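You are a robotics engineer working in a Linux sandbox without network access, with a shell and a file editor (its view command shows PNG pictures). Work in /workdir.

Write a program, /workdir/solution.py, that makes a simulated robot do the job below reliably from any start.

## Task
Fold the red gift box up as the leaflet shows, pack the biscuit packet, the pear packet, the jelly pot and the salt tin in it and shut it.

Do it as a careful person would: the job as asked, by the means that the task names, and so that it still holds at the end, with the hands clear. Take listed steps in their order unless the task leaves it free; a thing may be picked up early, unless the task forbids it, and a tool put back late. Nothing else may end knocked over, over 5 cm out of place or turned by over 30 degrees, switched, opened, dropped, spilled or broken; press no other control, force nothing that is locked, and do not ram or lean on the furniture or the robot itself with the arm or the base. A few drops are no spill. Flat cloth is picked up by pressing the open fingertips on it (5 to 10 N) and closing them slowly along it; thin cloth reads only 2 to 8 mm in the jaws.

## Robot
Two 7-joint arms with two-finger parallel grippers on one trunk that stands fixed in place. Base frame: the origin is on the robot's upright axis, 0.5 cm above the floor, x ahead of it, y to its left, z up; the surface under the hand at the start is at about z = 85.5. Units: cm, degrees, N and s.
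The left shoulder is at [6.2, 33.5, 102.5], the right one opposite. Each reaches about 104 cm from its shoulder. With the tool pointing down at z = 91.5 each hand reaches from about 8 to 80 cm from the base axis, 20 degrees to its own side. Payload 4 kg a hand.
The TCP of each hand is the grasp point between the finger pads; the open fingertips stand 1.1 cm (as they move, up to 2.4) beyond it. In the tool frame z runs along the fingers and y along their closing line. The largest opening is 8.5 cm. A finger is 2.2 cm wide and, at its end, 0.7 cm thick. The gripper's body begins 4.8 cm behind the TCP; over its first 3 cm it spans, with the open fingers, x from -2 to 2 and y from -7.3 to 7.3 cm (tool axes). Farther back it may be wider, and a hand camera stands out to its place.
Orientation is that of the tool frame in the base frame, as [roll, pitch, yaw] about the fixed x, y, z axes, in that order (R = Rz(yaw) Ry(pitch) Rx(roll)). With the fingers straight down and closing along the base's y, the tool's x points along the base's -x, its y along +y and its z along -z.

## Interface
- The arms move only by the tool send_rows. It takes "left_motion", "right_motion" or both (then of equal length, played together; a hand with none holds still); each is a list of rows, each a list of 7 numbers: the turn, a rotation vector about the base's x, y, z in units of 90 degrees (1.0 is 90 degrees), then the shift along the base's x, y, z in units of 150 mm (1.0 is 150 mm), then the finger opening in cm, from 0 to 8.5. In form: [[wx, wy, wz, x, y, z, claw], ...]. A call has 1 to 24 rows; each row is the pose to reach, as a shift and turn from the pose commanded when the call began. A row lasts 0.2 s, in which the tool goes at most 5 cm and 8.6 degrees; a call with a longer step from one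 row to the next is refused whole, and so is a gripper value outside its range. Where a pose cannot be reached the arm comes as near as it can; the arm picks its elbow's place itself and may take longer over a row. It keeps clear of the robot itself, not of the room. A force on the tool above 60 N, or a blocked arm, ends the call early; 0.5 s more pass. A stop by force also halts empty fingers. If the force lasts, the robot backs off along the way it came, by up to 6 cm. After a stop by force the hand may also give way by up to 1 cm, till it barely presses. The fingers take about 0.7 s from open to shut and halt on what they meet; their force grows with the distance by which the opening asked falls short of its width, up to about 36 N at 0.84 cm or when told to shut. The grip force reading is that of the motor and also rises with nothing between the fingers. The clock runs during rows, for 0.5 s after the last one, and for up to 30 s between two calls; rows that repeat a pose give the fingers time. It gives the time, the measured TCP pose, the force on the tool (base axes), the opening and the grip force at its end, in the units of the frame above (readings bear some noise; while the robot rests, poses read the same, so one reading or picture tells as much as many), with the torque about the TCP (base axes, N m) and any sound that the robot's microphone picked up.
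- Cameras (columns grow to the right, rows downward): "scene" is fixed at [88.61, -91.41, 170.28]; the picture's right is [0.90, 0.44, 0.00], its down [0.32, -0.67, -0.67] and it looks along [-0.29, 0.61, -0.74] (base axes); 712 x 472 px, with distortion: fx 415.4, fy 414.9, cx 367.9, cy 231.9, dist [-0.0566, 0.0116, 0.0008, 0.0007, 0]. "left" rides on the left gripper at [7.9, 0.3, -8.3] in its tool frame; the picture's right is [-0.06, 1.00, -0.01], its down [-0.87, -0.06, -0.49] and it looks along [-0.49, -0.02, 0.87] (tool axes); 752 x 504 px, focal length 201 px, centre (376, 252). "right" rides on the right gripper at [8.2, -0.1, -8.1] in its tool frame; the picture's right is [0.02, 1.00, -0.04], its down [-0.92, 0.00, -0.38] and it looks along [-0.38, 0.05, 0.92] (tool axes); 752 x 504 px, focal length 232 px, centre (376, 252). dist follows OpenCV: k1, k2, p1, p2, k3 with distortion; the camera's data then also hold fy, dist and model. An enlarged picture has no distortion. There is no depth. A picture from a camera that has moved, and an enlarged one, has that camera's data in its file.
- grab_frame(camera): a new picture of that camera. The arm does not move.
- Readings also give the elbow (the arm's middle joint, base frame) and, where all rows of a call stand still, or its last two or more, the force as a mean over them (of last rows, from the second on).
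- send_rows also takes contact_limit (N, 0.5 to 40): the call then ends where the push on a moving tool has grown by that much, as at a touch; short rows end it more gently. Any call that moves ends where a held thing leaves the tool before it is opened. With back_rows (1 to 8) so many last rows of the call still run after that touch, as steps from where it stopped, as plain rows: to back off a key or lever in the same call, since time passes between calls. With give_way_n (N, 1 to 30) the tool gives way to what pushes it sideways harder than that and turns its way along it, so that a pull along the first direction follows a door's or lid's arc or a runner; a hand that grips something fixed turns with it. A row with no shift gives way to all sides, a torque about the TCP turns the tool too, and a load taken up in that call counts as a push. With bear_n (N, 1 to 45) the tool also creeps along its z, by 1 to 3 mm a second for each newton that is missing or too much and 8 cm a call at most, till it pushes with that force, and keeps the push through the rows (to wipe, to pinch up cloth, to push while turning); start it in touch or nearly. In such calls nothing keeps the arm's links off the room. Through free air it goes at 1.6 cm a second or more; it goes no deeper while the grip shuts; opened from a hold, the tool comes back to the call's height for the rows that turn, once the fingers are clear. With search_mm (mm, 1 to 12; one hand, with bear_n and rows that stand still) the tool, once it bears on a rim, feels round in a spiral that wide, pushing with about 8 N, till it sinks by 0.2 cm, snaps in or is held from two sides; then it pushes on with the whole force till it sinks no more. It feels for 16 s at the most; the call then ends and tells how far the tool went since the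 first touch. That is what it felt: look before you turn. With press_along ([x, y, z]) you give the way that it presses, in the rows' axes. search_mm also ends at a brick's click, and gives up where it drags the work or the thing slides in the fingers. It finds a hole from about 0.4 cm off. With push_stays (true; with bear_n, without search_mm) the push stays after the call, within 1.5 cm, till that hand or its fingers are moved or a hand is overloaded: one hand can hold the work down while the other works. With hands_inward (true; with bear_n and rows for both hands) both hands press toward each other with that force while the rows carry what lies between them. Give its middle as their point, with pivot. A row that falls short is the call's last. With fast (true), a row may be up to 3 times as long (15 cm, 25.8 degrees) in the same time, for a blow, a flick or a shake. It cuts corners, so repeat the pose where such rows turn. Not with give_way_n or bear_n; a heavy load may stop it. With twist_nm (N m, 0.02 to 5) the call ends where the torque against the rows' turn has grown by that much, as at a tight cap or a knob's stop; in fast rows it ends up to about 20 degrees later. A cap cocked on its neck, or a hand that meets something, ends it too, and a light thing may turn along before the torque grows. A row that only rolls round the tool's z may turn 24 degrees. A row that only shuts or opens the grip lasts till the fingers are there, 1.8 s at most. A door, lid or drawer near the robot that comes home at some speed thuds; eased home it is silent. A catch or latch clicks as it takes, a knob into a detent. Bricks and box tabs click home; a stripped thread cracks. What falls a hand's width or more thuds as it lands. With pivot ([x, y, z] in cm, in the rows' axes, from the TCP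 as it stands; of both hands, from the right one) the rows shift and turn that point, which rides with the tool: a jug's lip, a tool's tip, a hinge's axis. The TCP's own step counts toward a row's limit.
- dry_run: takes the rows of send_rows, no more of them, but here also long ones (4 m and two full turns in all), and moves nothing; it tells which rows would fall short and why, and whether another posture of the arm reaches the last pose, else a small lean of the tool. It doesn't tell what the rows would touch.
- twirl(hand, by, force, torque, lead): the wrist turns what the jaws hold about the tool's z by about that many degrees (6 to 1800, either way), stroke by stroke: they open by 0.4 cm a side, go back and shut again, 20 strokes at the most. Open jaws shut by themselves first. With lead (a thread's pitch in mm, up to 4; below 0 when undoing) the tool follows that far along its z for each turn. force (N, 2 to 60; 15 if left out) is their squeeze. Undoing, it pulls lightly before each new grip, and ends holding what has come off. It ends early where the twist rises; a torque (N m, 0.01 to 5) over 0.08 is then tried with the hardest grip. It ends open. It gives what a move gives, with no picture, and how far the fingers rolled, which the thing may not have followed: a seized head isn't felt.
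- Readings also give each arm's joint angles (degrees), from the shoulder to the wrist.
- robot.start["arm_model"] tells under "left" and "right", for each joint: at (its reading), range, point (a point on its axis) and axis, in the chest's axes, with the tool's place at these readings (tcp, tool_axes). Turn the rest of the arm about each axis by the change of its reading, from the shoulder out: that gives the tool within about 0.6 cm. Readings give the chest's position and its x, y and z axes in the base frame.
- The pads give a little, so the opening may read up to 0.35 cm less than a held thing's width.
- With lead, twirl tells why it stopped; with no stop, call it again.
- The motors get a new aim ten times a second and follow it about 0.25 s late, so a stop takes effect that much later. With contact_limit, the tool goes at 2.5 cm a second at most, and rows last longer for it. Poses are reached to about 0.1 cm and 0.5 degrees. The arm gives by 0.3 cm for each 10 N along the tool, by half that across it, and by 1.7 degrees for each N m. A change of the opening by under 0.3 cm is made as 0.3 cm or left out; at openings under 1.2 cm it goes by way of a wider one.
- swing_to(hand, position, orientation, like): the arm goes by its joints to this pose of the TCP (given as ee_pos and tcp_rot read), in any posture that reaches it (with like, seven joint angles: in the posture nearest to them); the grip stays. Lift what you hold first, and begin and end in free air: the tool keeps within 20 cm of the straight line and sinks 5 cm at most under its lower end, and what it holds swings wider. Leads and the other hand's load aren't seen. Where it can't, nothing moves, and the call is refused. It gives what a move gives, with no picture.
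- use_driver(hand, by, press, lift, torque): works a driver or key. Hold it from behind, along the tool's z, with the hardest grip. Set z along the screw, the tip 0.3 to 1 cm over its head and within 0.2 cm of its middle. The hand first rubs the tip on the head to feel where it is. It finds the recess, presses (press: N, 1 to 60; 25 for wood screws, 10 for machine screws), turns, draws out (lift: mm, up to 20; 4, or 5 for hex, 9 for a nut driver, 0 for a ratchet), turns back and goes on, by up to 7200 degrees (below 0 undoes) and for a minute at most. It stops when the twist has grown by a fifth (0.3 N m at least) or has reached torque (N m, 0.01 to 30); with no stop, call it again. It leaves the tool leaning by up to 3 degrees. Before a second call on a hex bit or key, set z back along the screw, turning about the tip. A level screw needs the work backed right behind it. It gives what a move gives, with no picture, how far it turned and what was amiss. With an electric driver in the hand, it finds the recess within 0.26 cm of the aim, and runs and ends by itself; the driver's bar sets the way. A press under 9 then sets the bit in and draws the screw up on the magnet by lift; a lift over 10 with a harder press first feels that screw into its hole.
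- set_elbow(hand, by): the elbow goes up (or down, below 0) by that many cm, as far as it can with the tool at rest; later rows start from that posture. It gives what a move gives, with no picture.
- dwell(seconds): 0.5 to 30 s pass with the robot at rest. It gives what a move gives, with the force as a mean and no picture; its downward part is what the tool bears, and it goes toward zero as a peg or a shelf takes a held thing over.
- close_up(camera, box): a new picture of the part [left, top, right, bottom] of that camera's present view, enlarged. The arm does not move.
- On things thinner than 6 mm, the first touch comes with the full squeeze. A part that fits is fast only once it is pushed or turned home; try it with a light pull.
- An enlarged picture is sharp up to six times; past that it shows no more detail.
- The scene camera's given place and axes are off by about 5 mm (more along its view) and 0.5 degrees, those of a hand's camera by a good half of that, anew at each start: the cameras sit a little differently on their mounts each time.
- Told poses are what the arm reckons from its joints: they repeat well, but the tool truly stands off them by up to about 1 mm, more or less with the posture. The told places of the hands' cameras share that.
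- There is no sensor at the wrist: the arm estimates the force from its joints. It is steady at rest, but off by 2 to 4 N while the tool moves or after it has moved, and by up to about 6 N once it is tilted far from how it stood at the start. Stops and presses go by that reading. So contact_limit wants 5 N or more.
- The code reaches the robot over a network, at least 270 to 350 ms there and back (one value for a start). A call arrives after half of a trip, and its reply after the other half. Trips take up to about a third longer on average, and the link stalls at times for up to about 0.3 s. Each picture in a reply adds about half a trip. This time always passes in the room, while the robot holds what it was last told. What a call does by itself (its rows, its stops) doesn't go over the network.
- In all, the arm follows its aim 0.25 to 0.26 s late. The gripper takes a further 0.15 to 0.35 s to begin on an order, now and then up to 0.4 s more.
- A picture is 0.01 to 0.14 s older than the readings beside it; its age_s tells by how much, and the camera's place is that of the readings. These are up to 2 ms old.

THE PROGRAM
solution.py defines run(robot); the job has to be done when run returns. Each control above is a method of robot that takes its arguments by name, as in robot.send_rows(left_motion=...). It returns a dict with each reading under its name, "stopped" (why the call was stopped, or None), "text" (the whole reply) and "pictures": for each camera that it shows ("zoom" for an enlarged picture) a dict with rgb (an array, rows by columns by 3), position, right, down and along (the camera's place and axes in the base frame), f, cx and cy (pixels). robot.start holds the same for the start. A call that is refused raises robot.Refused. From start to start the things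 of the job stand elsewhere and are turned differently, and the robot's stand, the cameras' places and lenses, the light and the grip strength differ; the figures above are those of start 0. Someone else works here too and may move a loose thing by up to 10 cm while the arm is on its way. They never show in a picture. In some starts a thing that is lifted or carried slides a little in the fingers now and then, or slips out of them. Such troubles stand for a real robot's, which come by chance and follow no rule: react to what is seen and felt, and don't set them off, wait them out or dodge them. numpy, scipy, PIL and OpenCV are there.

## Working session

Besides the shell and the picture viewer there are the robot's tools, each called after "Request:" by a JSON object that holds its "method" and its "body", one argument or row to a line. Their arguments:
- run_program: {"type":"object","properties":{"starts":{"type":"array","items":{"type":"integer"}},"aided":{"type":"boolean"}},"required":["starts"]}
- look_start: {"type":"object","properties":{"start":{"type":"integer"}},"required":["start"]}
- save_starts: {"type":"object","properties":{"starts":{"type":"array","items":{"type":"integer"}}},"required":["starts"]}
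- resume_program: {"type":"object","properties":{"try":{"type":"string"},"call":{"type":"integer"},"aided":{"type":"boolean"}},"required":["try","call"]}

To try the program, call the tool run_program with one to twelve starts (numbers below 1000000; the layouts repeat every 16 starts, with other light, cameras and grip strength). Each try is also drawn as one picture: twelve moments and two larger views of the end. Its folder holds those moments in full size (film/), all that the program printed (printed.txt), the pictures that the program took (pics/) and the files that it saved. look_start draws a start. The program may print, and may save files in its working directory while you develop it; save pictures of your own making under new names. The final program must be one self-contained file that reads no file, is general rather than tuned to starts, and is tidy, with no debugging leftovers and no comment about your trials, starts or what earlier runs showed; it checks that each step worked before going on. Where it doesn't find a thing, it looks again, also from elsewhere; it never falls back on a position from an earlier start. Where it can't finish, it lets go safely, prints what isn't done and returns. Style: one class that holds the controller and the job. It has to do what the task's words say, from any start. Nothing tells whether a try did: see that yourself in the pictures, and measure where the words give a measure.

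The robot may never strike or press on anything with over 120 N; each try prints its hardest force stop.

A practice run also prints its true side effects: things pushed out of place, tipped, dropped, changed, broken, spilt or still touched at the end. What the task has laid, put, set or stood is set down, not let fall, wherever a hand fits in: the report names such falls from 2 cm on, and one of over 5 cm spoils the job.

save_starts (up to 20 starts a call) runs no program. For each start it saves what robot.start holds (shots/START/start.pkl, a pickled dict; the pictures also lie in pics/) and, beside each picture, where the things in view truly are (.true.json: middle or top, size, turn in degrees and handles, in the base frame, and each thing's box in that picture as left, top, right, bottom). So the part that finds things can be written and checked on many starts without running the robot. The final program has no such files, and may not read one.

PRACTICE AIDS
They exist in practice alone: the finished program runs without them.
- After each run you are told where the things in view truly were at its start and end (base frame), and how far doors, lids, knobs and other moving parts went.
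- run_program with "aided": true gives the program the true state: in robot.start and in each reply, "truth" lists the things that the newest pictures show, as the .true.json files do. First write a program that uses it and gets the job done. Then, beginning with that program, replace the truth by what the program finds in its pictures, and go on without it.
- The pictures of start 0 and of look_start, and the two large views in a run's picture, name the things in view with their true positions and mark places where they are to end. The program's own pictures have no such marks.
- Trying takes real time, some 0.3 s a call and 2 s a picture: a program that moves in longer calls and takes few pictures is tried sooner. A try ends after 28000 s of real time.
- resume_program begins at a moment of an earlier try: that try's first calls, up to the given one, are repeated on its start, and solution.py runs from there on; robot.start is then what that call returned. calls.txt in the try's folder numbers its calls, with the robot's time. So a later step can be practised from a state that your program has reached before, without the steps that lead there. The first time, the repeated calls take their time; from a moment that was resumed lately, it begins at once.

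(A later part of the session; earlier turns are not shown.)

```bash
cd /workdir && ls && ls runs/070_start145 && cat src/5_pack.py
```

```text
__pycache__
build
dev
jl
last
lg
mont.py
pics
res
runs
shots
sm
solution.py
src
src_bak1
src_bak2
src_bak3
src_bak4
src_bak5
src_bak6
start0
summ.py
calls.txt
film
film.png
log.txt
pics
printed.txt
recs.pkl
solution.py
y0.png
y1.png
y2.png
z0.png
z1.png
z2.png
    # Seeing the things

    def read_labels(self, view, height):
        """For each thing, what may be its label if that lies at this height, the likeliest first.

        A label is outlined by its brightness or, where a shadow crosses it, by its hue.
        """
        camera, shades, found = self.camera(view), np.log(view["rgb"] + 8), {}
        bright = patches(camera, view["rgb"].min(axis=2), range(24, 245, 8), height)
        for name, kind in KINDS.items():
            untinted = patches(camera, -shades @ np.float32(kind.tint), np.arange(-1.2, 0.4, 0.06), height)
            found[name] = [Thing(patch.middle, patch.yaw, patch.along * (5.55 if kind.slim == 1 else 4.31))
                           for candidates, least in ((bright, 0.06), (untinted, 0.4))
                           for patch in candidates if is_label(kind, patch, camera, shades, least)]
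        return found

    def triangulate(self, kind, eyes, labels):
        """The thing, if the two labels seen from the two eyes are one of the right size and height."""
        rays = [label.top - eye for label, eye in zip(labels, eyes)]
        scales = np.linalg.lstsq(np.c_[rays[0], -rays[1]], eyes[1] - eyes[0], rcond=None)[0]
        tops, lengths = eyes + scales[:, None] * rays, scales * [label.length for label in labels]
        if (np.linalg.norm(tops[0] - tops[1]) < 0.4 and 1.8 < tops[0, 2] - self.table < 9
                and abs(lengths.mean() / kind.length - 1) < 0.12 and np.ptp(lengths) < 0.07 * kind.length):
            return Thing(tops.mean(axis=0), labels[0].yaw, lengths.mean())

    def match_body(self, name, views):
        """How a thing that shows no label may lie, by the outline of its colour, the best match first.

        From one view alone, it is taken to keep its height and its side up.
        """
        kind, known, level = KINDS[name], self.things[name], self.table + 2
        cameras, ways = [self.camera(view) for view in views], np.array([heading(a) for a in range(0, 360, 15)])
        blobs = [[blob for blob in patches(camera, view["rgb"] @ np.float32(kind.tint), range(-15, 120, 5), level, 70)
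                  if is_body(kind, blob, camera, np.log(view["rgb"] + 8))] for camera, view in zip(cameras, views)]

        def placed(state):
            return Thing(np.r_[state[1:], known.top[2]][:3], state[0], known.length, roll)

        def misfit(state):
            outlines = [on_plane(camera, project(camera, body(kind, placed(state))), level) for camera in cameras]
            return np.concatenate([(outline @ ways.T).max(axis=0) - (blob.outline @ ways.T).max(axis=0)
                                   for outline, blob in zip(outlines, group)])

        matches = []
        for *group, roll in itertools.product(*blobs, (90, 180) if len(views) > 1 else [known.roll]):
            if np.linalg.norm(group[0].middle - group[-1].middle) < 2.5:
                result = least_squares(misfit, np.r_[group[0].yaw, group[0].middle][:2 + len(views)], max_nfev=10)
                thing, error = placed(result.x), np.sqrt(np.mean(result.fun ** 2))
                if error < 0.25 and -0.8 < thing.top[2] - section(kind, thing)[1] - self.table < 4.5:
                    matches.append((error, thing))
        return [thing for _, thing in sorted(matches, key=lambda match: match[0])]

    def sight_things(self, spot, turn):
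        """Look down on a spot from two places, and note the things near it that both pictures agree on."""
        views, fixed = [], {}
        near_box = np.linalg.norm(spot[:2] - self.box[:2]) < 26
        yaw = azimuth(spot - SHOULDER["left"]) + turn
        for s in (-1, 1):
            place = np.r_[spot[:2], self.table + (27 if near_box else 19)] - 7 * heading(yaw) + 5 * s * heading(yaw + 90)
            self.hop("left", relaxed("left", (place, tool(yaw, 8, yaw + 180), 0.0)))
            views.append(self.snap("left"))
        eyes, labels = [self.camera(view)[0] for view in views], [self.read_labels(view, self.table + 4) for view in views]
        for name, kind in KINDS.items():
            seen = [self.triangulate(kind, eyes, pair) for pair in itertools.product(labels[0][name], labels[1][name])]
            for thing in seen + (self.match_body(name, views) if name in self.fallen else []):
                if thing and np.linalg.norm((thing.top - spot)[:2]) < 20:
                    fixed.setdefault(name, thing)
        self.things.update(fixed)
        return fixed

    def find_thing(self, name):
        """Look where the thing was last seen, round the box, by the other things and all over, till it is right below."""
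        spots = sorted(self.glimpses, key=lambda spot: np.linalg.norm(spot - np.median(self.glimpses, axis=0)))
        by_box = [self.point([-2, v, 0]) for v in (16, 0)]
        if name in self.things:
            spots = [self.things[name].top, *by_box, self.things[name].top, self.things[name].top] + spots
        spots += by_box + [np.array([x, y, 0.0]) for y in (10, 30, 50) for x in (42, 60)]
        for spot, turn in zip(spots, itertools.cycle((0, 0, 0, 35, -35))):
            if name in self.sight_things(spot, turn):
                top = self.things[name].top
                if np.linalg.norm((top - spot)[:2]) < 7 or any(name in self.sight_things(top, way) for way in (0, 35)):
                    return
        self.require(False, f"the {name} isn't to be seen")

    def obstacles(self, but):
        """Points on the edges of the box and of the other things."""
        points = [self.edges[name][0] @ turn.T + shift for name, (turn, shift) in self.assemble(self.box, self.folds).items()]
        return np.vstack(points + [body(KINDS[name], thing) for name, thing in self.things.items() if name != but])

    # Packing

    def best_grasp(self, name):
        """The open pose round the thing that leaves the most room to its neighbours."""
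        kind, thing, others, choices = KINDS[name], self.things[name], self.obstacles(name), []
        width, height = section(kind, thing)
        turns = range(0, 360, 10 if width == thing.length else 180)
        offsets = [0] if kind.slim == 1 else np.arange(-2, 1.6, 0.5)
        for turn, offset, spare in itertools.product(turns, offsets, (2.0, 1.2, 0.7)):
            yaw = thing.yaw + turn
            axes = tool(yaw, kind.lean, yaw + 180)
            tip = thing.top + (offset + 0.7 * sin(kind.lean)) * heading(yaw) + (0.7 + PAD * sin(kind.lean) - height) * UP
            pose = tip - tip_length(width) * axes[:, 2], axes, width + spare
            merit = 5 * min(clearance(pose, others), spare / 2) - strain("left", pose)
            choices.append((merit - 0.5 * abs(offset) - abs(wrapped(yaw - self.box[2])) / 120, pose))
        return max(choices, key=lambda choice: choice[0])[1]

    def squeeze(self, name):
        """Hold the thing gently, in one step: jaws that are sent barely under its width don't hold steady."""
        self.grip("left", section(KINDS[name], self.things[name])[0] - KINDS[name].bite)
        return self.holding()

    def holding(self):
        return self.reply["left_gripper_force"] > 3

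    def glance(self, name):
        """Look at the thing from where the hand is and note its place. Gives how far it has gone, or None if unseen."""
        known, view = self.things[name], self.snap("left")
        sightings = self.match_body(name, [view]) if known.roll else self.read_labels(view, known.top[2])[name]
        for reach, seen in itertools.product((2, 15), sightings):
            if np.linalg.norm(seen.top - known.top) < reach and abs(seen.length / known.length - 1) < 0.1:
                self.things[name] = seen._replace(length=known.length)
                swing = 0 if KINDS[name].slim == 1 else known.length / 2 * abs(sin(seen.yaw - known.yaw))
                return max(np.linalg.norm(seen.top - known.top), swing)

    def unmoved(self, name, tolerance):
        return (self.glance(name) or 0) < tolerance

    def hover(self, pose, height=7.0):
        """Higher up and, over the box, far enough to the front to pass the tuck flap."""
        u, v, _ = self.local(fingertip(pose))
        return shifted(pose, self.axes @ [(abs(v) < 10) * np.clip(0.6 - u, -4, 0), 0, height])

    def pick(self, name, wary):
        """Take the thing, checking on the way down that it is still there. If `wary`, it has to show from close by."""
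        self.hop("left", self.hover(self.best_grasp(name)))
        gone = self.glance(name)
        if wary if gone is None else gone > 1:
            return False
        pose = self.best_grasp(name)
        self.travel("left", self.hover(pose), shifted(pose, 3.5 * UP))
        if (self.unmoved(name, 0.5) and self.move("left", pose, step=0.4, contact_limit=6)
                and self.unmoved(name, 0.6) and self.squeeze(name)):
            self.held = name
            return True
        self.grip("left", pose[2])
        self.move("left", shifted(pose, 3.5 * UP), self.hover(pose))
        if name in self.fallen and clearance(pose, self.obstacles(name)) < 0.8:
            self.drag_clear(name)
        return False

    def drag_clear(self, name):
        """With a fingertip on its top, draw a thing away from what leaves the hand no room beside it."""
        top, others = self.things[name].top, self.obstacles(name)
        away = heading(azimuth(min(top - others, key=np.linalg.norm)))
        pose = max((self.at(self.local(top), tool(yaw, 20, yaw + 180), corner=(-PAD, 0)) for yaw in (0, 40, -40, 80, -80)),
                   key=lambda pose: min(1.5, clearance(pose, others)) - strain("left", pose))
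        self.travel("left", self.hover(pose), shifted(pose, UP))
        if not self.move("left", shifted(pose, -UP), step=0.2, contact_limit=5):
            self.move("left", shifted(self.aim["left"], 3.5 * away), step=0.3, bear_n=5, press_along=[0, 0, -1])
            self.resync("left")
        self.move("left", self.hover(self.aim["left"]))

    def carry(self, *poses):
        """Move the held thing; False if it has slipped out."""
        for pose in poses:
            for _ in range(3):
                arrived = self.move("left", opened(pose, self.aim["left"][2]), step=1.8)
                if not self.holding():
                    self.fallen.add(self.held)
                    self.held = None
                    return False
                if arrived:
                    break
            self.require(arrived, f"the way of the {self.held} is blocked")
        return True

    def set_down(self, pose):
        """Lower the held thing to the pose, or till it touches, and open just clear of it."""
        self.move("left", opened(pose, self.aim["left"][2]), step=0.3, contact_limit=6)
        self.held = None
        self.grip("left", self.gap("left") + 0.6)

    def put(self, name):
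        """Carry the thing into the box and set it down; False if it slips out or is then seen elsewhere."""
        kind, thing, grasp = KINDS[name], self.things[name], self.aim["left"]
        if kind.side:
            u, v = 0.4, kind.side * (6.2 - kind.slim * thing.length / 2)
        else:
            u, v = self.lane_end - thing.length / 2, self.lane()[0]
        level = turned(grasp, thing.top, UP, self.box[2] - azimuth(grasp[1][:, 0]))
        height = CARD + section(kind, thing)[1]

        def at(*place):
            return opened(shifted(level, self.point(place) + height * UP - thing.top), self.aim["left"][2])

        entry, outside = min(u, 0.4), np.clip(self.local(thing.top)[1], v, 19)
        if not self.carry(self.hover(grasp, at(0, 0, 8)[0][2] - grasp[0][2]), at(-3, outside, 8), at(-2.5, v, 8)):
            return False
        self.look("right")
        if not self.carry(at(entry, v, 7.5), at(u, v, 3)):
            return False
        self.set_down(at(u, v, 0))
        self.move("left", at(u, v, 3), at(entry, v, 8), step=1.5)
        place = self.point([u, v, height])
        self.things[name] = thing._replace(top=place, yaw=self.box[2])
        if self.glance(name) is None:
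            self.move("left", at(-2.5, v, 12))
            self.glance(name)
        return np.linalg.norm(self.things[name].top - place) < 1.5

    def lane(self):
        """The middle (v) and width of the room between the packets once they lie at the sides."""
        left, right = (kind.side * (8.2 - kind.slim * self.things[name].length) for name, kind in KINDS.items() if kind.side)
        return (left + right) / 2, left - right

    def spread_packets(self):
        """Open the fingers between the packets to shove them to the sides, where the hand doesn't fit."""
        v, width = self.lane()

        def at(u, v, z, gap=0.0):
            return self.at([u, v, z], tool(0, 15, 180), gap)

        self.travel("left", at(0.6, v, 9))
        self.look("right")
        self.move("left", at(0.6, v, 4))
        if self.move("left", at(0.6, v, 1.1), step=0.4, contact_limit=6):
            self.move("left", *[at(0.6, v, 1.1, gap) for gap in np.linspace(0, width - 2 * FINGER, 8) for _ in range(2)])
            self.grip("left", 3)
        self.move("left", at(0.6, v, 9, 3))

    def make_room(self):
        """Slide the box away from the things, to where both hands reach it for packing and shutting."""
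        def needs(box):
            return [("left", self.at([u, v, z], tool(0, lean, 180), box=box))
                    for u, v, lean in ((0.4, 4, 20), (0.4, -4.3, 20), (-2.2, 0, 10)) for z in (1, 9)] + [
                    ("right", self.at([14, 0, 24], tool(0, 20, -120), box=box)),
                    ("right", self.at([8.5, 0, 12], tool(0, 20, -90), box=box))]

        def crowding(box):
            spans = [np.linalg.norm((thing.top - self.point([u, 10, 0], box))[:2])
                     for thing in self.things.values() for u in (-6, 2, 10)]
            return max(0, 16 - min(spans)) ** 2 + 0.3 * self.toward_leaflet(box) ** 0.5

        for name in KINDS:
            if name not in self.things:
                self.find_thing(name)
        self.slide("right", needs, crowding)
        self.let_go("right")
        self.park("right")
        self.look("right")

    def pack(self, name):
        for attempt in range(8):
            self.find_thing(name)
            if self.pick(name, wary=attempt < 2) and self.put(name):
                break
            self.move("left", shifted(self.aim["left"], 6 * UP))
        else:
            self.require(False, f"the {name} doesn't come to lie in the box")
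        if KINDS[name].side < 0:
            self.spread_packets()
        elif not KINDS[name].side:
            self.lane_end = self.local(self.things[name].top)[0] - self.things[name].length / 2 - 0.35
        self.travel("left", *[self.at([-3, v, 10], tool(0, 15, 180), 3) for v in (self.local(self.aim["left"][0])[1], 19)])
```

```bash
cd /workdir && cat src/1_head.py src/2_motion.py src/3_vision.py
```

```text
"""Fold the red gift box, pack the four things in it and shut it.

Most places are given in the box frame: the origin is on the table under the
middle of the box's floor, u runs toward the lid, v to the left and z up.
Units are cm, degrees and N.
"""
import contextlib
import functools
import itertools
import re
from collections import namedtuple

import cv2
import numpy as np
from scipy.ndimage import map_coordinates
from scipy.optimize import least_squares
from scipy.spatial.transform import Rotation

U, V, UP = np.eye(3)
SIDE = {"left": 1, "right": -1}
OTHER = {"left": "right", "right": "left"}
SHOULDER = {hand: np.array([6.2, 33.5 * s, 102.5]) for hand, s in SIDE.items()}
JOINT_SIGNS = {hand: np.resize([s, 1], 7) for hand, s in SIDE.items()}
UPPER_ARM, FOREARM, WRIST_TO_TCP = 42.0, 31.4, 31.0
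NEAREST, FARTHEST = 27.0, 70.0  # usable distance from shoulder to wrist
STIFFNESS = 15.0                # N per cm that a hand is held off its aim
PAD = 1.1                       # half a finger's width
FINGER = 1.3                    # a finger's thickness above its tip
CARD = 0.2
EDGE_NOISE = 0.25               # of one outline point, allowing for errors that neighbours share
CREASE_TIME = 8.0               # a fold held this long keeps 60 % of its angle
TIP = {"right": 15.0, "left": 22.0}  # how far each hand tips the box for the other
LID_HINGE = np.array([6.2, 0.0, 5.9])
LID = 12.0

# What is packed, in order: the usual length, width over length, height, tint, how far
# under its width the jaws are sent, the hand's lean, and the side of the box (0 for the middle).
Kind = namedtuple("Kind", "length slim height tint bite lean side")
KINDS = {
    "biscuit packet": Kind(7.5, 0.60, 2.6, (-0.58, -0.22, 0.78), 0.46, 20, 1),
    "pear packet": Kind(7.0, 0.57, 2.45, (0.48, 0.33, -0.81), 0.36, 20, -1),
    "jelly pot": Kind(4.5, 1.0, 3.2, (0.61, 0.15, -0.78), 0.58, 20, 0),
    "salt tin": Kind(4.8, 1.0, 2.6, (-0.23, 0.79, -0.56), 0.55, 10, 0),
}
Thing = namedtuple("Thing", "top yaw length roll", defaults=[0])  # roll: 90 on its side, 180 label down
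Patch = namedtuple("Patch", "outline middle yaw along across bias")
Fit = namedtuple("Fit", "agreeing red box folds")


def mirrored(half):
    return half + [(u, -v) for u, v in reversed(half)]


def cut_pattern():
    """The flat blank: name -> (parent, point on the hinge, outward way, outline)."""
    wall = [(6.1, 9.85), (11.93, 9.85)]
    ear = [(6.35, 9.85), (6.35, 15.1), (6.7, 15.55), (10.15, 15.55), (11.59, 13.0), (11.77, 9.85)]
    wing = [(12.15, 9.25), (12.58, 10.82), (13.7, 12.06), (15.32, 13.24), (17.18, 14.27),
            (21.66, 14.27), (23.45, 9.25)]
    panels = {
        "floor": (None, (0, 0), (1, 0), mirrored([(-6.1, 10.05), (6.1, 10.05)])),
        "front": ("floor", (-6.1, 0), (-1, 0),
                  mirrored([(-u, v) for u, v in wall] + [(-11.93, 1.1), (-11.0, 0.5)])),
        "back": ("floor", (6.1, 0), (1, 0), mirrored(wall)),
        "lid": ("back", (11.93, 0), (1, 0), mirrored([(11.93, 9.25), (23.9, 9.25)])),
        "tuck": ("lid", (23.9, 0), (1, 0), mirrored([(23.9, 8.86), (27.6, 8.86), (29.15, 7.3)])),
    }
    for side, s in SIDE.items():
        for name, parent, hinge, outline in (
                ("front ear", "front", 9.85, [(-u, v) for u, v in ear]),
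                ("back ear", "back", 9.85, ear),
                ("wing", "lid", 9.25, wing),
                ("wall", "floor", 10.1, [(-6.05, 10.05), (-6.05, 15.9), (6.05, 15.9), (6.05, 10.05)]),
                ("rim", f"{side} wall", 15.9, [(-5.9, 15.9), (-5.9, 16.35), (5.9, 16.35), (5.9, 15.9)]),
                ("lining", f"{side} rim", 16.35, [(-5.9, 16.35), (-5.6, 22.05), (5.6, 22.05), (5.9, 16.35)])):
            panels[f"{side} {name}"] = (parent, (0, s * hinge), (0, s), [(u, s * v) for u, v in outline])
    return panels


PANELS = cut_pattern()


def sin(angle):
    return np.sin(np.radians(angle))


def cos(angle):
    return np.cos(np.radians(angle))


def unit(vector):
    return np.asarray(vector, float) / np.linalg.norm(vector, axis=-1, keepdims=True)


def heading(angle):
    return np.array([cos(angle), sin(angle), 0.0])


def azimuth(vector):
    return np.degrees(np.arctan2(vector[1], vector[0]))


def wrapped(angle):
    return (angle + 180) % 360 - 180


def rotation(axis, angle):
    return cv2.Rodrigues(unit(axis) * np.radians(angle))[0]


def tool(yaw, lean=0.0, toward=0.0):
    """Fingers down, the camera's side toward `yaw`, the wrist leaning to the azimuth `toward`."""
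    return rotation(heading(toward + 90), lean) @ rotation(UP, yaw) @ np.diag([1.0, -1.0, -1.0])


def tip_length(gap):
    """How far the fingertips stand beyond the TCP at this opening."""
    return np.sqrt(5.7 ** 2 - (gap / 2 - 0.55) ** 2) - 3.27


def fingertip(pose):
    position, axes, gap = pose
    return position + axes[:, 2] * tip_length(gap)


def shifted(pose, shift):
    return pose[0] + shift, pose[1], pose[2]


def backed(pose, distance):
    return shifted(pose, -distance * pose[1][:, 2])


def over(pose):
    """Drawn back and lifted clear of the work."""
    return shifted(backed(pose, 4.5), 4 * UP)


def opened(pose, gap):
    return pose[0], pose[1], gap


def turned(pose, point, axis, angle):
    turn = rotation(axis, angle)
    return point + turn @ (pose[0] - point), turn @ pose[1], pose[2]


def arc(pose, point, axis, angle, step=4.0):
    count = max(1, int(np.ceil(abs(angle) / step)))
    return [turned(pose, point, axis, angle * (i + 1) / count) for i in range(count)]


def arm_line(hand, pose):
    """From the shoulder to the wrist."""
    return backed(pose, WRIST_TO_TCP)[0] - SHOULDER[hand]


def stretch(hand, pose):
    return np.linalg.norm(arm_line(hand, pose))


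def strain(hand, pose):
    """How far the pose lies outside the arm's easy reach and the wrist's easy twist."""
    span, twist = stretch(hand, pose), wrapped(azimuth(pose[1][:, 0]) - azimuth(arm_line(hand, pose)))
    return max(0, span - FARTHEST + 2, NEAREST + 3 - span) + max(0, abs(twist) - 145) / 5


def relaxed(hand, pose):
    """The pose, leant about the fingertip toward the shoulder as far as its reach needs."""
    tip = fingertip(pose)
    for _ in range(20):
        if stretch(hand, pose) > FARTHEST:
            pose = turned(pose, tip, np.cross(UP, SHOULDER[hand] - tip), 2)
    return pose


def pose_of(hand, joints, gap=0.0):
    position, axes = SHOULDER[hand], np.eye(3)
    for angle, axis, length in zip(joints, (-UP, V, UP, V, UP, V, UP), (0, 0, UPPER_ARM, 0, FOREARM, 0, WRIST_TO_TCP)):
        axes = axes @ rotation(axis, angle)
        position = position + length * axes[:, 2]
    return position, axes * [-1, -1, 1], gap


def posture(hand, pose):
    """Joint angles for the pose: the elbow up, and the wrist as far from its end stops as can be."""
    line, span = arm_line(hand, pose), stretch(hand, pose)
    elbow = np.degrees(np.arccos(min(1, (span ** 2 - UPPER_ARM ** 2 - FOREARM ** 2) / (2 * UPPER_ARM * FOREARM))))
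    lift = np.degrees(np.arccos(line[2] / span)) - azimuth([UPPER_ARM + FOREARM * cos(elbow), FOREARM * sin(elbow)])
    arm = [-azimuth(line), lift, 0.0, elbow]
    forearm = rotation(UP, azimuth(line)) @ rotation(V, lift + elbow)
    a, b, c = Rotation.from_matrix(forearm.T @ pose[1] * [-1, -1, 1]).as_euler("ZYZ", degrees=True)
    wrists = (a, b, c), (wrapped(a + 180), -b, wrapped(c + 180))
    return np.r_[arm, min(wrists, key=lambda wrist: max(1.25 * abs(wrist[0]), abs(wrist[2])))]


def blendable(hand, pose):
    """Position, lean and yaw. The yaw wraps at the wrist's end stop, which blends so avoid."""
    position, axes, _ = pose
    axis = np.cross(axes[:, 2], UP)
    size = max(np.linalg.norm(axis), 1e-9)
    lean = axis / size * np.arctan2(size, -axes[2, 2])
    middle = azimuth(arm_line(hand, pose))
    yaw = middle + wrapped(azimuth(cv2.Rodrigues(-lean)[0] @ axes[:, 0]) - middle)
    return np.r_[position, lean, yaw]


def blend(hand, poses, step, turn):
    """The way on from the first pose, cut into steps of `step` cm and `turn` degrees at most."""
    path = []
    for last, pose in zip(poses, poses[1:]):
        start = blendable(hand, last)
        change = blendable(hand, pose) - start
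        angle = np.degrees(np.linalg.norm(change[3:6])) + abs(change[6])
        count = 1 + int(0.999 * max(np.linalg.norm(change[:3]) / step, angle / turn))
        for mix in np.linspace(start, start + change, count + 1)[1:]:
            path.append((mix[:3], cv2.Rodrigues(mix[3:6])[0] @ tool(mix[6]), pose[2]))
    return path


def clearance(pose, points):
    """The least distance from the points to the hand: fingers, links, body, camera and wrist."""
    half = pose[2] / 2
    low = np.array([[-PAD, half, 0], [-2, half, 3.5], [-2.5, -8, 7], [0, -2.5, 9], [-5.5, -4.5, 10.4]])
    high = np.array([[PAD, half + FINGER, 3.5], [2, half + 2.8, 7], [2.5, 7.3, 11], [9.5, 2.5, 14], [4.5, 4.5, 30]])
    seen = (points - fingertip(pose)) @ pose[1] * [1, 1, -1]
    seen[:, 1] = np.abs(seen[:, 1])
    return np.maximum(low - seen[:, None], seen[:, None] - high).max(axis=2).min()


def edge_points(outline, spacing=0.5):
    """Points along a closed outline, clear of its corners, and the way each edge runs."""
    corners = np.c_[outline, np.zeros(len(outline))]
    points, ways = [], []
    for a, b in zip(corners, np.roll(corners, -1, axis=0)):
        for distance in np.arange(0.4, np.linalg.norm(b - a) - 0.3, spacing):
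            ways.append(unit(b - a))
            points.append(a + distance * ways[-1])
    return np.array(points), np.array(ways)


def body(kind, thing):
    """Points on a thing's edges."""
    ring = np.array([heading(a) for a in range(0, 360, 9)])
    face = ring if kind.slim == 1 else ring / np.abs(ring).max(axis=1, keepdims=True) * [1, kind.slim, 0]
    points = np.vstack([thing.length / 2 * face + s * kind.height / 2 * UP for s in (1, -1)])
    points = points @ (rotation(UP, thing.yaw) @ rotation(U, thing.roll)).T
    return thing.top + points - points[:, 2].max() * UP


def section(kind, thing):
    """A thing's width and height as it lies."""
    upright = kind.slim * thing.length, kind.height
    return upright[::-1] if thing.roll == 90 else upright


def project(camera, points):
    position, axes, focal, centre = camera
    seen = (points - position) @ axes
    return np.clip(centre + focal * seen[..., :2] / np.maximum(seen[..., 2:], 0.5), -9000, 9000)


def on_plane(camera, pixels, height):
    position, axes, focal, centre = camera
    rays = np.c_[(pixels - centre) / focal, np.ones(len(pixels))] @ axes.T
    return position + rays * (height - position[2]) / np.minimum(rays[:, 2:], -0.05)


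def sample(image, pixels):
    return map_coordinates(image, [pixels[..., 1], pixels[..., 0]], order=1, cval=np.nan)


def redness(rgb):
    """Above 0.25 on the red card and near 0 on wood and grey, in sun and in shade."""
    tint = np.log(rgb + 8) @ np.float32([1, -1.5, 0.5])
    return tint - np.clip(np.percentile(tint[::4, ::4], 30), -0.3, 0.25)


def patches(camera, image, levels, height, largest=30):
    """Convex patches above each level, up to an area; first come those whose level halves their edge."""
    enlarged, found = cv2.resize(image, None, fx=2, fy=2), []
    for level in levels:
        for contour in cv2.findContours(np.uint8(enlarged > level), cv2.RETR_LIST, cv2.CHAIN_APPROX_NONE)[0]:
            if len(contour) < 80 or -cv2.contourArea(contour, True) < 0.92 * cv2.contourArea(cv2.convexHull(contour)):
                continue
            outline = on_plane(camera, contour[::3, 0] / 2 - 0.25, height)
            m = cv2.moments(cv2.convexHull(np.float32(outline[:, :2])))
            if 3 < m["m00"] < largest:
                middle = np.array([m["m10"] / m["m00"], m["m01"] / m["m00"], height])
                spreads, ways = np.linalg.eigh(np.array([[m["mu20"], m["mu11"]], [m["mu11"], m["mu02"]]]) / m["m00"])
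                edge = [np.median(sample(image, project(camera, outline + d * unit(outline - middle)))) for d in (-0.25, 0.35)]
                if np.isfinite(edge).all():
                    found.append(Patch(outline, middle, azimuth(ways[:, 1]), *np.sqrt(spreads[::-1]), abs(level - np.mean(edge))))
    return sorted(found, key=lambda patch: patch.bias)


def colours_at(camera, shades, points):
    pixels = project(camera, points)
    return np.column_stack([sample(shades[..., k], pixels) for k in range(3)])


def is_body(kind, patch, camera, shades):
    """A thing that shows no label has about the kind's size, and its tint all over."""
    colour = np.median(colours_at(camera, shades, (patch.outline + patch.middle) / 2), axis=0)
    tint = colour - colour.mean()
    return 0.2 < patch.along / kind.length < 0.45 and tint @ kind.tint > max(0.15, 0.7 * np.linalg.norm(tint))


def is_label(kind, patch, camera, shades, least):
    """A label has the kind's shape, shows print unless it glares, and has a darker border, tinted by `least` or more."""
    colours = functools.partial(colours_at, camera, shades)
    if abs(np.log(patch.across / patch.along / (1 if kind.slim == 1 else 0.71 * kind.slim))) > 0.2:
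        return False
    spokes = patch.outline - patch.middle
    paper = np.median(colours(patch.outline - 0.25 * unit(spokes)), axis=0)
    ink = min(colours(patch.middle + share * spokes)[:, 1].min() for share in (0.15, 0.3, 0.45))
    border = colours(patch.outline + 0.35 * unit(spokes)) - paper
    tint = border - border.mean(axis=1, keepdims=True)
    return ((ink < paper[1] - 0.08 or paper.min() > np.log(245)) and np.median(border, axis=0).min() < -0.25
            and np.mean(tint @ kind.tint > least) > 0.8 and unit(np.median(tint, axis=0)) @ kind.tint > 0.8)


class GiftBoxJob:
    """The controller and the job. A hand's pose is (TCP position, tool axes, opening)."""

    def __init__(self, robot):
        self.robot = robot
        self.reply = robot.start
        self.aim = {hand: opened(self.measured(hand), 8.5) for hand in SIDE}
        self.unloaded = {}
        self.clicks = 0
        self.mount = {name: np.zeros(7) for name in ("left", "right", "scene")}
        self.edges = {name: edge_points(panel[3]) for name, panel in PANELS.items()}
        self.table = 85.5
        self.box = None
        self.blank = None
        self.folds = dict.fromkeys(PANELS, 0.0)
        self.locked = {"floor"}
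        self.glimpses = []
        self.things = {}
        self.fallen = set()
        self.lane_end = 5.2
        self.held = None
        self.done = []

    # Frames and readings

    @property
    def axes(self):
        return rotation(UP, self.box[2])

    def point(self, place, box=None):
        x, y, yaw = self.box if box is None else box
        return np.array([x, y, self.table]) + rotation(UP, yaw) @ np.asarray(place, float)

    def local(self, point):
        return self.axes.T @ (point - self.point([0, 0, 0]))

    def at(self, place, axes, gap=0.0, corner=(0.0, 0.0), box=None):
        """The pose that puts the fingertips' point `corner` (tool x, y) at a place of the box frame."""
< truncated lines 361-427 >
... def hop(self, hand, pose):
        """Travel level, at the height of the higher end."""
        rise = pose[0][2] - self.aim[hand][0][2]
        self.travel(hand, relaxed(hand, shifted(self.aim[hand] if rise > 0 else pose, abs(rise) * UP)), pose)

    def grip(self, hand, gap):
        """Set the opening; gives the opening that the fingers came to."""
        pose = opened(self.aim[hand], gap)
        self.move(hand, pose, pose)
        return self.gap(hand)

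    def wait(self, seconds=CREASE_TIME):
        self.note(self.robot.dwell(seconds=seconds))

    def press(self, hand, force):
        """Bear straight down and keep doing so; the slant offsets the arm's own outward give."""
        outward = heading(azimuth(self.aim[hand][0] - SHOULDER[hand]))
        way = unit(-0.35 * outward - UP)
        for _ in range(3):
            if self.move(hand, *[self.aim[hand]] * 5, bear_n=force, push_stays=True, press_along=way.tolist()):
                break
            force *= 0.85
        self.resync(hand)
        self.unloaded[hand] = self.aim[hand]
        self.aim[hand] = shifted(self.aim[hand], 0.8 * way * force / STIFFNESS)

    def ease(self, hand):
        """End a press without leaving its place."""
        if hand in self.unloaded:
            self.move(hand, self.unloaded.pop(hand), step=1.0)

    def let_go(self, hand, gap=2.5):
        self.ease(hand)
        if gap:
            self.grip(hand, gap)
        clear = shifted(self.aim[hand], 3 * UP)
        self.move(hand, clear, shifted(backed(clear, 4), 3 * UP), step=2.0)
        self.resync(hand)

    def park(self, hand):
        """Wait beside the box with the camera on it, and with the upper arm short of upright."""
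        s = SIDE[hand]
        v, z = (24, 16) if hand == "left" else (-18, 24)
        poses = [relaxed(hand, self.at([u, v, z], tool(-25 * s, 17 - u, 150 * s))) for u in range(-8, 9)]
        pose = next((p for p in poses if posture(hand, p)[1] > 10 and stretch(hand, p) > NEAREST + 5), poses[-1])
        self.travel(hand, pose)
        self.unwind(hand, pose)

    def unwind(self, hand, pose):
        """Swing the arm to its usual posture for the pose, if it is far from that."""
        like = posture(hand, pose)
        if np.abs(like - self.joints(hand)).max() > 80:
            orientation = Rotation.from_matrix(pose[1]).as_euler("xyz", degrees=True)
            with contextlib.suppress(self.robot.Refused):
                self.note(self.robot.swing_to(hand=hand, position=pose[0].tolist(), orientation=orientation.tolist(),
                                              like=(like * JOINT_SIGNS[hand]).tolist()))
                self.resync(hand)
    # Seeing the box

    @staticmethod
    def view(name, picture):
        rgb = cv2.GaussianBlur(np.asarray(picture["rgb"], np.float32), (0, 0), 0.8)
        return {"name": name, "rgb": rgb, "red": redness(rgb), "f": picture["f"],
                "centre": np.array([picture["cx"], picture["cy"]]) - 0.5,
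                "position": np.array(picture["position"], float),
                "axes": np.column_stack([picture[key] for key in ("right", "down", "along")])}

    def snap(self, name):
        return self.view(name, self.robot.grab_frame(camera=name)["pictures"][name])

    def camera(self, view, mount=None):
        """The view's camera, corrected by how it truly sits: turn, shift and focal length in %."""
        mount = self.mount[view["name"]] if mount is None else mount
        return (view["position"] + view["axes"] @ mount[3:6],
                view["axes"] @ cv2.Rodrigues(np.radians(mount[:3]))[0],
                view["f"] * (1 + mount[6] / 100), view["centre"])

    def assemble(self, box, folds):
        """For each panel, the turn and shift that take it from the cut pattern to the base frame."""
        placed = {None: (rotation(UP, box[2]), self.point([0, 0, CARD / 2], box))}
        for name, (parent, hinge, way, _) in PANELS.items():
            turn, shift = placed[parent]
            hinge = np.array([*hinge, 0.0])
            fold = rotation([way[1], -way[0], 0], folds[name])
            placed[name] = turn @ fold, shift + turn @ (hinge - fold @ hinge)
        del placed[None]
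        return placed

    @staticmethod
    def silhouette(camera, placed, shape):
        mask = np.zeros(shape, np.uint8)
        for name, (turn, shift) in placed.items():
            pixels = project(camera, np.array(PANELS[name][3]) @ turn[:, :2].T + shift)
            cv2.fillPoly(mask, [np.int32(np.round(pixels * 16))], 1, shift=4)
        return mask

    def overlap(self, views, box, folds):
        """Red pixels less plainly other ones that the box would cover; a dark gripper may hide it."""
        placed, total = self.assemble(box, folds), 0.0
        for view in views:
            if "vote" not in view:
                view["vote"] = np.where(view["red"] > 0.25, 1.0, -1.0 * (view["rgb"][..., 0] > 85))
            total += view["vote"][self.silhouette(self.camera(view), placed, view["red"].shape) > 0].sum()
        return total

    def rim_points(self, camera, placed):
        """Points along every panel's edge, on the face that the camera sees, and the edges' ways."""
        points, ways = [], []
        for name, (turn, shift) in placed.items():
            face = turn[:, 2] * np.sign(turn[:, 2] @ (camera[0] - shift)) * CARD / 2
            points.append(self.edges[name][0] @ turn.T + shift + face)
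            ways.append(self.edges[name][1] @ turn.T)
        return np.vstack(points), np.vstack(ways)

    def match_edges(self, view, reach):
        """Find the card's outline within `reach` cm of where it is expected.

        Gives the rim points' indices, the pixels found and the outward normals, scaled to cm.
        """
        camera, placed = self.camera(view), self.assemble(self.box, self.folds)
        mask = self.silhouette(camera, placed, view["red"].shape).astype(np.float32)
        points, ways = self.rim_points(camera, placed)
        pixels = project(camera, points)
        scale = np.maximum((points - camera[0]) @ camera[1][:, 2], 0.5) / camera[2]
        normals = unit(project(camera, points + 0.05 * ways) - pixels + 1e-9)[:, ::-1] * [1, -1]
        ahead, behind = (np.max([sample(mask, pixels + s * d * normals) for d in (3, 6)], axis=0) for s in (1, -1))
        normals[ahead > behind] *= -1
        index = np.flatnonzero((np.minimum(ahead, behind) < 0.1) & (scale * camera[2] > 5))
        pixels, normals, scale = pixels[index], normals[index], scale[index]
        offsets = np.linspace(-reach, reach, 61) / scale[:, None]

        def profile(image, extra):
            return sample(image, pixels[:, None] + (offsets + extra)[..., None] * normals[:, None])

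        contrast = view["rgb"] @ np.float32([1, -1.6, 0])
        slope = profile(contrast, -0.7) - profile(contrast, 0.7)
        plausible = ((profile(view["red"], -2) > 0.28) & (profile(view["red"], 2) < 0.22)
                     & (profile(view["rgb"][..., 0], 3) > 0.8 * profile(view["rgb"][..., 0], -3)))
        slope = np.where(plausible, slope, 0)
        best = slope.argmax(axis=1)
        good = (slope.max(axis=1) > 5) & (best > 0) & (best < 60)
        found = pixels + offsets[np.arange(len(best)), best, None] * normals
        return index[good], found[good], (normals * scale[:, None])[good]

    def fit(self, views, loose, cameras=()):
        """Fit the box's place, the `loose` folds (name -> spread) and the cameras' mounts to the outline.

        Gives for each view the number of outline points that agree with the result.
        """
        expected = np.r_[self.box, [self.folds[name] for name in loose], np.zeros(7 * len(cameras))]
        spread = np.r_[0.6, 0.6, 2.5, list(loose.values()), [0.3, 0.3, 0.3, 0.25, 0.25, 0.35, 0.4] * len(cameras)]

        def errors(change):
            state = expected + change * spread
            self.box = state[:3]
            self.folds.update(zip(loose, state[3:]))
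            self.mount.update(zip(cameras, state[3 + len(loose):].reshape(-1, 7)))
            placed, parts = self.assemble(self.box, self.folds), []
            for view, (index, found, normals) in zip(views, matches):
                camera = self.camera(view)
                pixels = project(camera, self.rim_points(camera, placed)[0][index])
                parts.append(((pixels - found) * normals).sum(axis=1))
            return np.concatenate(parts)

        change, identity = np.zeros(len(spread)), np.eye(len(spread))
        for reach in (1.2, 0.8, 0.5, 0.3, 0.3):
            matches = [self.match_edges(view, reach) for view in views]
            base, start = errors(change), change
            slopes = np.column_stack([(errors(change + 1e-3 * step) - base) / 1e-3 for step in identity])
            for _ in range(6):
                weighted = slopes.T / EDGE_NOISE ** 2 / (1 + (4 * (base + slopes @ (change - start)) / reach) ** 2)
                change = np.linalg.solve(weighted @ slopes + identity, weighted @ (slopes @ start - base))
            agreeing = np.abs(errors(change)) < 0.1
        return [part.sum() for part in np.split(agreeing, np.cumsum([len(match[0]) for match in matches])[:-1])]

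    def search(self, views, stride):
        """Climb to the place where the box covers the most red."""
        box = self.box
        best = self.overlap(views, box, self.folds)
        while stride > 0.4:
            trials = [box + s * stride * step for step in np.diag([1.0, 1.0, 4.0]) for s in (1, -1)]
            scores = [self.overlap(views, trial, self.folds) for trial in trials]
            if max(scores) > best:
                box, best = trials[np.argmax(scores)], max(scores)
            else:
                stride /= 2
        return box

    def look(self, hands, *doubtful):
        """Measure anew where the box stands, and how far the `doubtful` panels are folded."""
        self.require(any(self.locate([self.snap(name) for name in cameras], doubtful)
                         for cameras in (hands.split(), SIDE, self.mount)), "the box isn't to be seen")

    def locate(self, views, doubtful):
        """Fit from what is expected. A fit from elsewhere wins by covering more red and matching more outline."""
        expected, elsewhere = dict(self.folds), self.search(views, 4.0)
        loose = {name: 8.0 if name in doubtful else 2.0 for name in PANELS if name not in self.locked}

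        def attempt(best, box, folds):
            self.box, self.folds = box, dict(folds)
            agreeing, red = sum(self.fit(views, loose)), self.overlap(views, self.box, self.folds)
            if best:
                gain = (red - best.red) / max(best.red, 1000)
                if gain < 0.005 or agreeing + min(250 * gain, 20) < best.agreeing + 5:
                    return best
            return Fit(agreeing, red, self.box, {**expected, **{name: self.folds[name] for name in doubtful}})

        best = None
        for box in self.box, elsewhere:
            best = attempt(best, box, expected)
            for name in doubtful:
                trials = [{**best.folds, name: angle} for angle in expected[name] + np.arange(-120, 61, 6)]
                best = attempt(best, best.box, max(
                    trials, key=lambda folds: self.overlap(views, best.box, folds) - 3 * abs(folds[name] - expected[name])))
        self.box, self.folds = best.box, best.folds
        return best.agreeing > 25

    def spot_blank(self, views):
        """Slide the cut pattern over a map of the table's red; gives the best place and its share of red."""
        xs, ys = np.arange(0.0, 110.0), np.arange(-80.0, 80.0)
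        grid = np.stack([*np.meshgrid(xs, ys), np.full((len(ys), len(xs)), self.table)], axis=-1)
        seen = np.array([sample(view["red"], project(self.camera(view), grid)) for view in views])
        red = np.float32((seen > 0.25).sum(axis=0) / np.maximum(np.isfinite(seen).sum(axis=0), 1))
        best = (0.0, None)
        for yaw in range(-180, 180, 3):
            pattern = np.zeros((69, 69), np.float32)
            for *_, outline in PANELS.values():
                corners = np.array(outline) @ rotation(UP, yaw)[:2, :2].T + 34
                cv2.fillPoly(pattern, [np.int32(np.round(corners * 16))], 1, shift=4)
            kernel = (2 * pattern - cv2.dilate(pattern, np.ones((7, 7)))) / pattern.sum()
            _, share, _, (i, j) = cv2.minMaxLoc(cv2.filter2D(red, -1, kernel, borderType=cv2.BORDER_CONSTANT))
            if share > best[0]:
                best = (share, np.array([xs[i], ys[j], float(yaw)]))
        return best[1], best[0]

    def feel_table(self):
        self.travel("right", self.at([0, 0, 3.5], tool(0)))
        self.require(not self.move("right", self.at([0, 0, -3], tool(0)), step=0.3, contact_limit=6),
                     "the table isn't felt")
        self.press("right", 8)
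        self.table = fingertip(self.measured("right"))[2] - CARD
        self.let_go("right", 0)

    def measure_blank(self):
        """Fit the blank and both hand cameras to views from several sides; False if they disagree."""
        views = []
        for place, axes in (([-7, -2, 19], tool(0, 12, 180)), ([3, -6, 17], tool(80))):
            self.travel("right", self.at(place, axes))
            views.append(self.snap("right"))
        self.box = self.search(views[-1:], 4.0)
        self.fit(views[-1:], {})
        self.feel_table()
        views.append(self.snap("right"))
        self.park("right")
        for place, axes in (([-4, 12, 17], tool(20, 30, 140)), ([4.5, 5.5, 12], tool(75, 35, 90)),
                            ([3, 8, 12], tool(-20, 30, 100))):
            self.travel("left", relaxed("left", self.at(place, axes)))
            views.append(self.snap("left"))
        return min(self.fit(views, {}, tuple(SIDE))) > 40

    def survey(self):
        """Find the blank, the table's height and, roughly, the things."""
        views = {name: self.view(name, picture) for name, picture in self.robot.start["pictures"].items()}
        for hand, s in SIDE.items():
            self.unwind(hand, (np.array([40.0, 5 + 18 * s, 115]), tool(-25 * s), 0.0))
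        for _ in range(3):
            self.box, share = self.spot_blank(views.values())
            if share > 0.35 and self.measure_blank():
                self.blank = self.box.copy()
                for name, labels in self.read_labels(views["left"], self.table + 4).items():
                    self.glimpses += [label.top for label in labels if abs(label.length / KINDS[name].length - 1) < 0.25][:1]
                return
            for hand, s in SIDE.items():
                self.travel(hand, (np.array([45.0, 18 * s, 115]), tool(-25 * s), 0.0))
            views = {name: self.snap(name) for name in views}
        self.require(False, "the flat box isn't to be seen")

    @staticmethod
    def require(condition, trouble):
        if not condition:
            raise RuntimeError(trouble)
```

```bash
cd /workdir && python3 -c "
from PIL import Image
ims=[Image.open(f'runs/070_start145/{k}{i}.png') for k in 'zy' for i in range(3)]
W,H=500,335
m=Image.new('RGB',(3*W,2*H))
for i,im in enumerate(ims): m.paste(im.resize((W,H)),((i%3)*W,(i//3)*H))
m.save('pics/m.png')
"; sed -n 18,100p src/2_motion.py
```

```text
        self.things = {}
        self.fallen = set()
        self.lane_end = 5.2
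        self.held = None
        self.done = []

    # Frames and readings

    @property
    def axes(self):
        return rotation(UP, self.box[2])

    def point(self, place, box=None):
        x, y, yaw = self.box if box is None else box
        return np.array([x, y, self.table]) + rotation(UP, yaw) @ np.asarray(place, float)

    def local(self, point):
        return self.axes.T @ (point - self.point([0, 0, 0]))

    def at(self, place, axes, gap=0.0, corner=(0.0, 0.0), box=None):
        """The pose that puts the fingertips' point `corner` (tool x, y) at a place of the box frame."""
        axes = rotation(UP, (self.box if box is None else box)[2]) @ axes
        return self.point(place, box) - axes @ [*corner, tip_length(gap)], axes, gap

    def measured(self, hand):
        axes = Rotation.from_euler("xyz", self.reply[f"{hand}_tcp_rot"], degrees=True).as_matrix()
        return np.array(self.reply[f"{hand}_ee_pos"], float), axes, self.gap(hand)

    def joints(self, hand):
        return JOINT_SIGNS[hand] * self.reply[f"{hand}_joint angles"]

    def gap(self, hand):
        return self.reply[f"{hand}_finger_gap"]

    def force(self, hand):
        """The force on the hand, in the box's axes."""
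        return self.axes.T @ self.reply.get(f"{hand}_mean force", self.reply[f"{hand}_contact_force"])

    # Motion

    def note(self, reply):
        self.reply = reply
        self.clicks += str(reply.get("heard", "")).count("click")

    def resync(self, hand):
        self.aim[hand] = opened(self.measured(hand), self.aim[hand][2])

    def rows(self, hand, path):
        position, axes, _ = self.aim[hand]
        return {f"{hand}_motion": [np.r_[Rotation.from_matrix(r @ axes.T).as_rotvec(degrees=True) / 90,
                                         (p - position) / 15, np.clip(gap, 0, 8.5)].tolist() for p, r, gap in path]}

    def move(self, hand, *poses, step=3.0, turn=8.0, **options):
        """Go through the poses, `step` cm and `turn` degrees a row at most. False if stopped.

        Card that slides off a finger stops a call as a dropped thing does; the move then goes on.
        """
        for _ in range(8):
            path = blend(hand, [self.aim[hand], *poses], step, turn)
            self.note(self.robot.send_rows(**self.rows(hand, path[:24]), **options))
            self.aim[hand], poses, stop = path[:24][-1], path[24:], self.reply["stopped"]
            if stop or "out of reach" in self.reply["text"]:
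                self.resync(hand)
            slip = re.search(r"row (\d+).*left the tool", stop or "")
            if slip and not self.held:
                poses = path[int(slip[1]) - 1:]
            elif stop or not poses:
                return not stop
        return False

    def travel(self, hand, *poses):
        """Move through free air. The fingertip goes straight; the hand turns so that no joint winds up."""
        path, last, joints = [], self.aim[hand], self.joints(hand)
        for pose in poses:
            goal = posture(hand, pose)
            for share in np.linspace(0, 1, 2 + int(np.abs(goal - joints).max() / 15))[1:-1]:
                between = pose_of(hand, joints + share * (goal - joints), pose[2])
                path.append(shifted(between, (1 - share) * fingertip(last) + share * fingertip(pose) - fingertip(between)))
            path.append(pose)
            last, joints = pose, goal
        self.move(hand, *path, step=4.0)
        if abs(self.joints(hand)[2]) > 35 and joints[1] > 12:
            self.note(self.robot.set_elbow(hand=hand, by=30))
```

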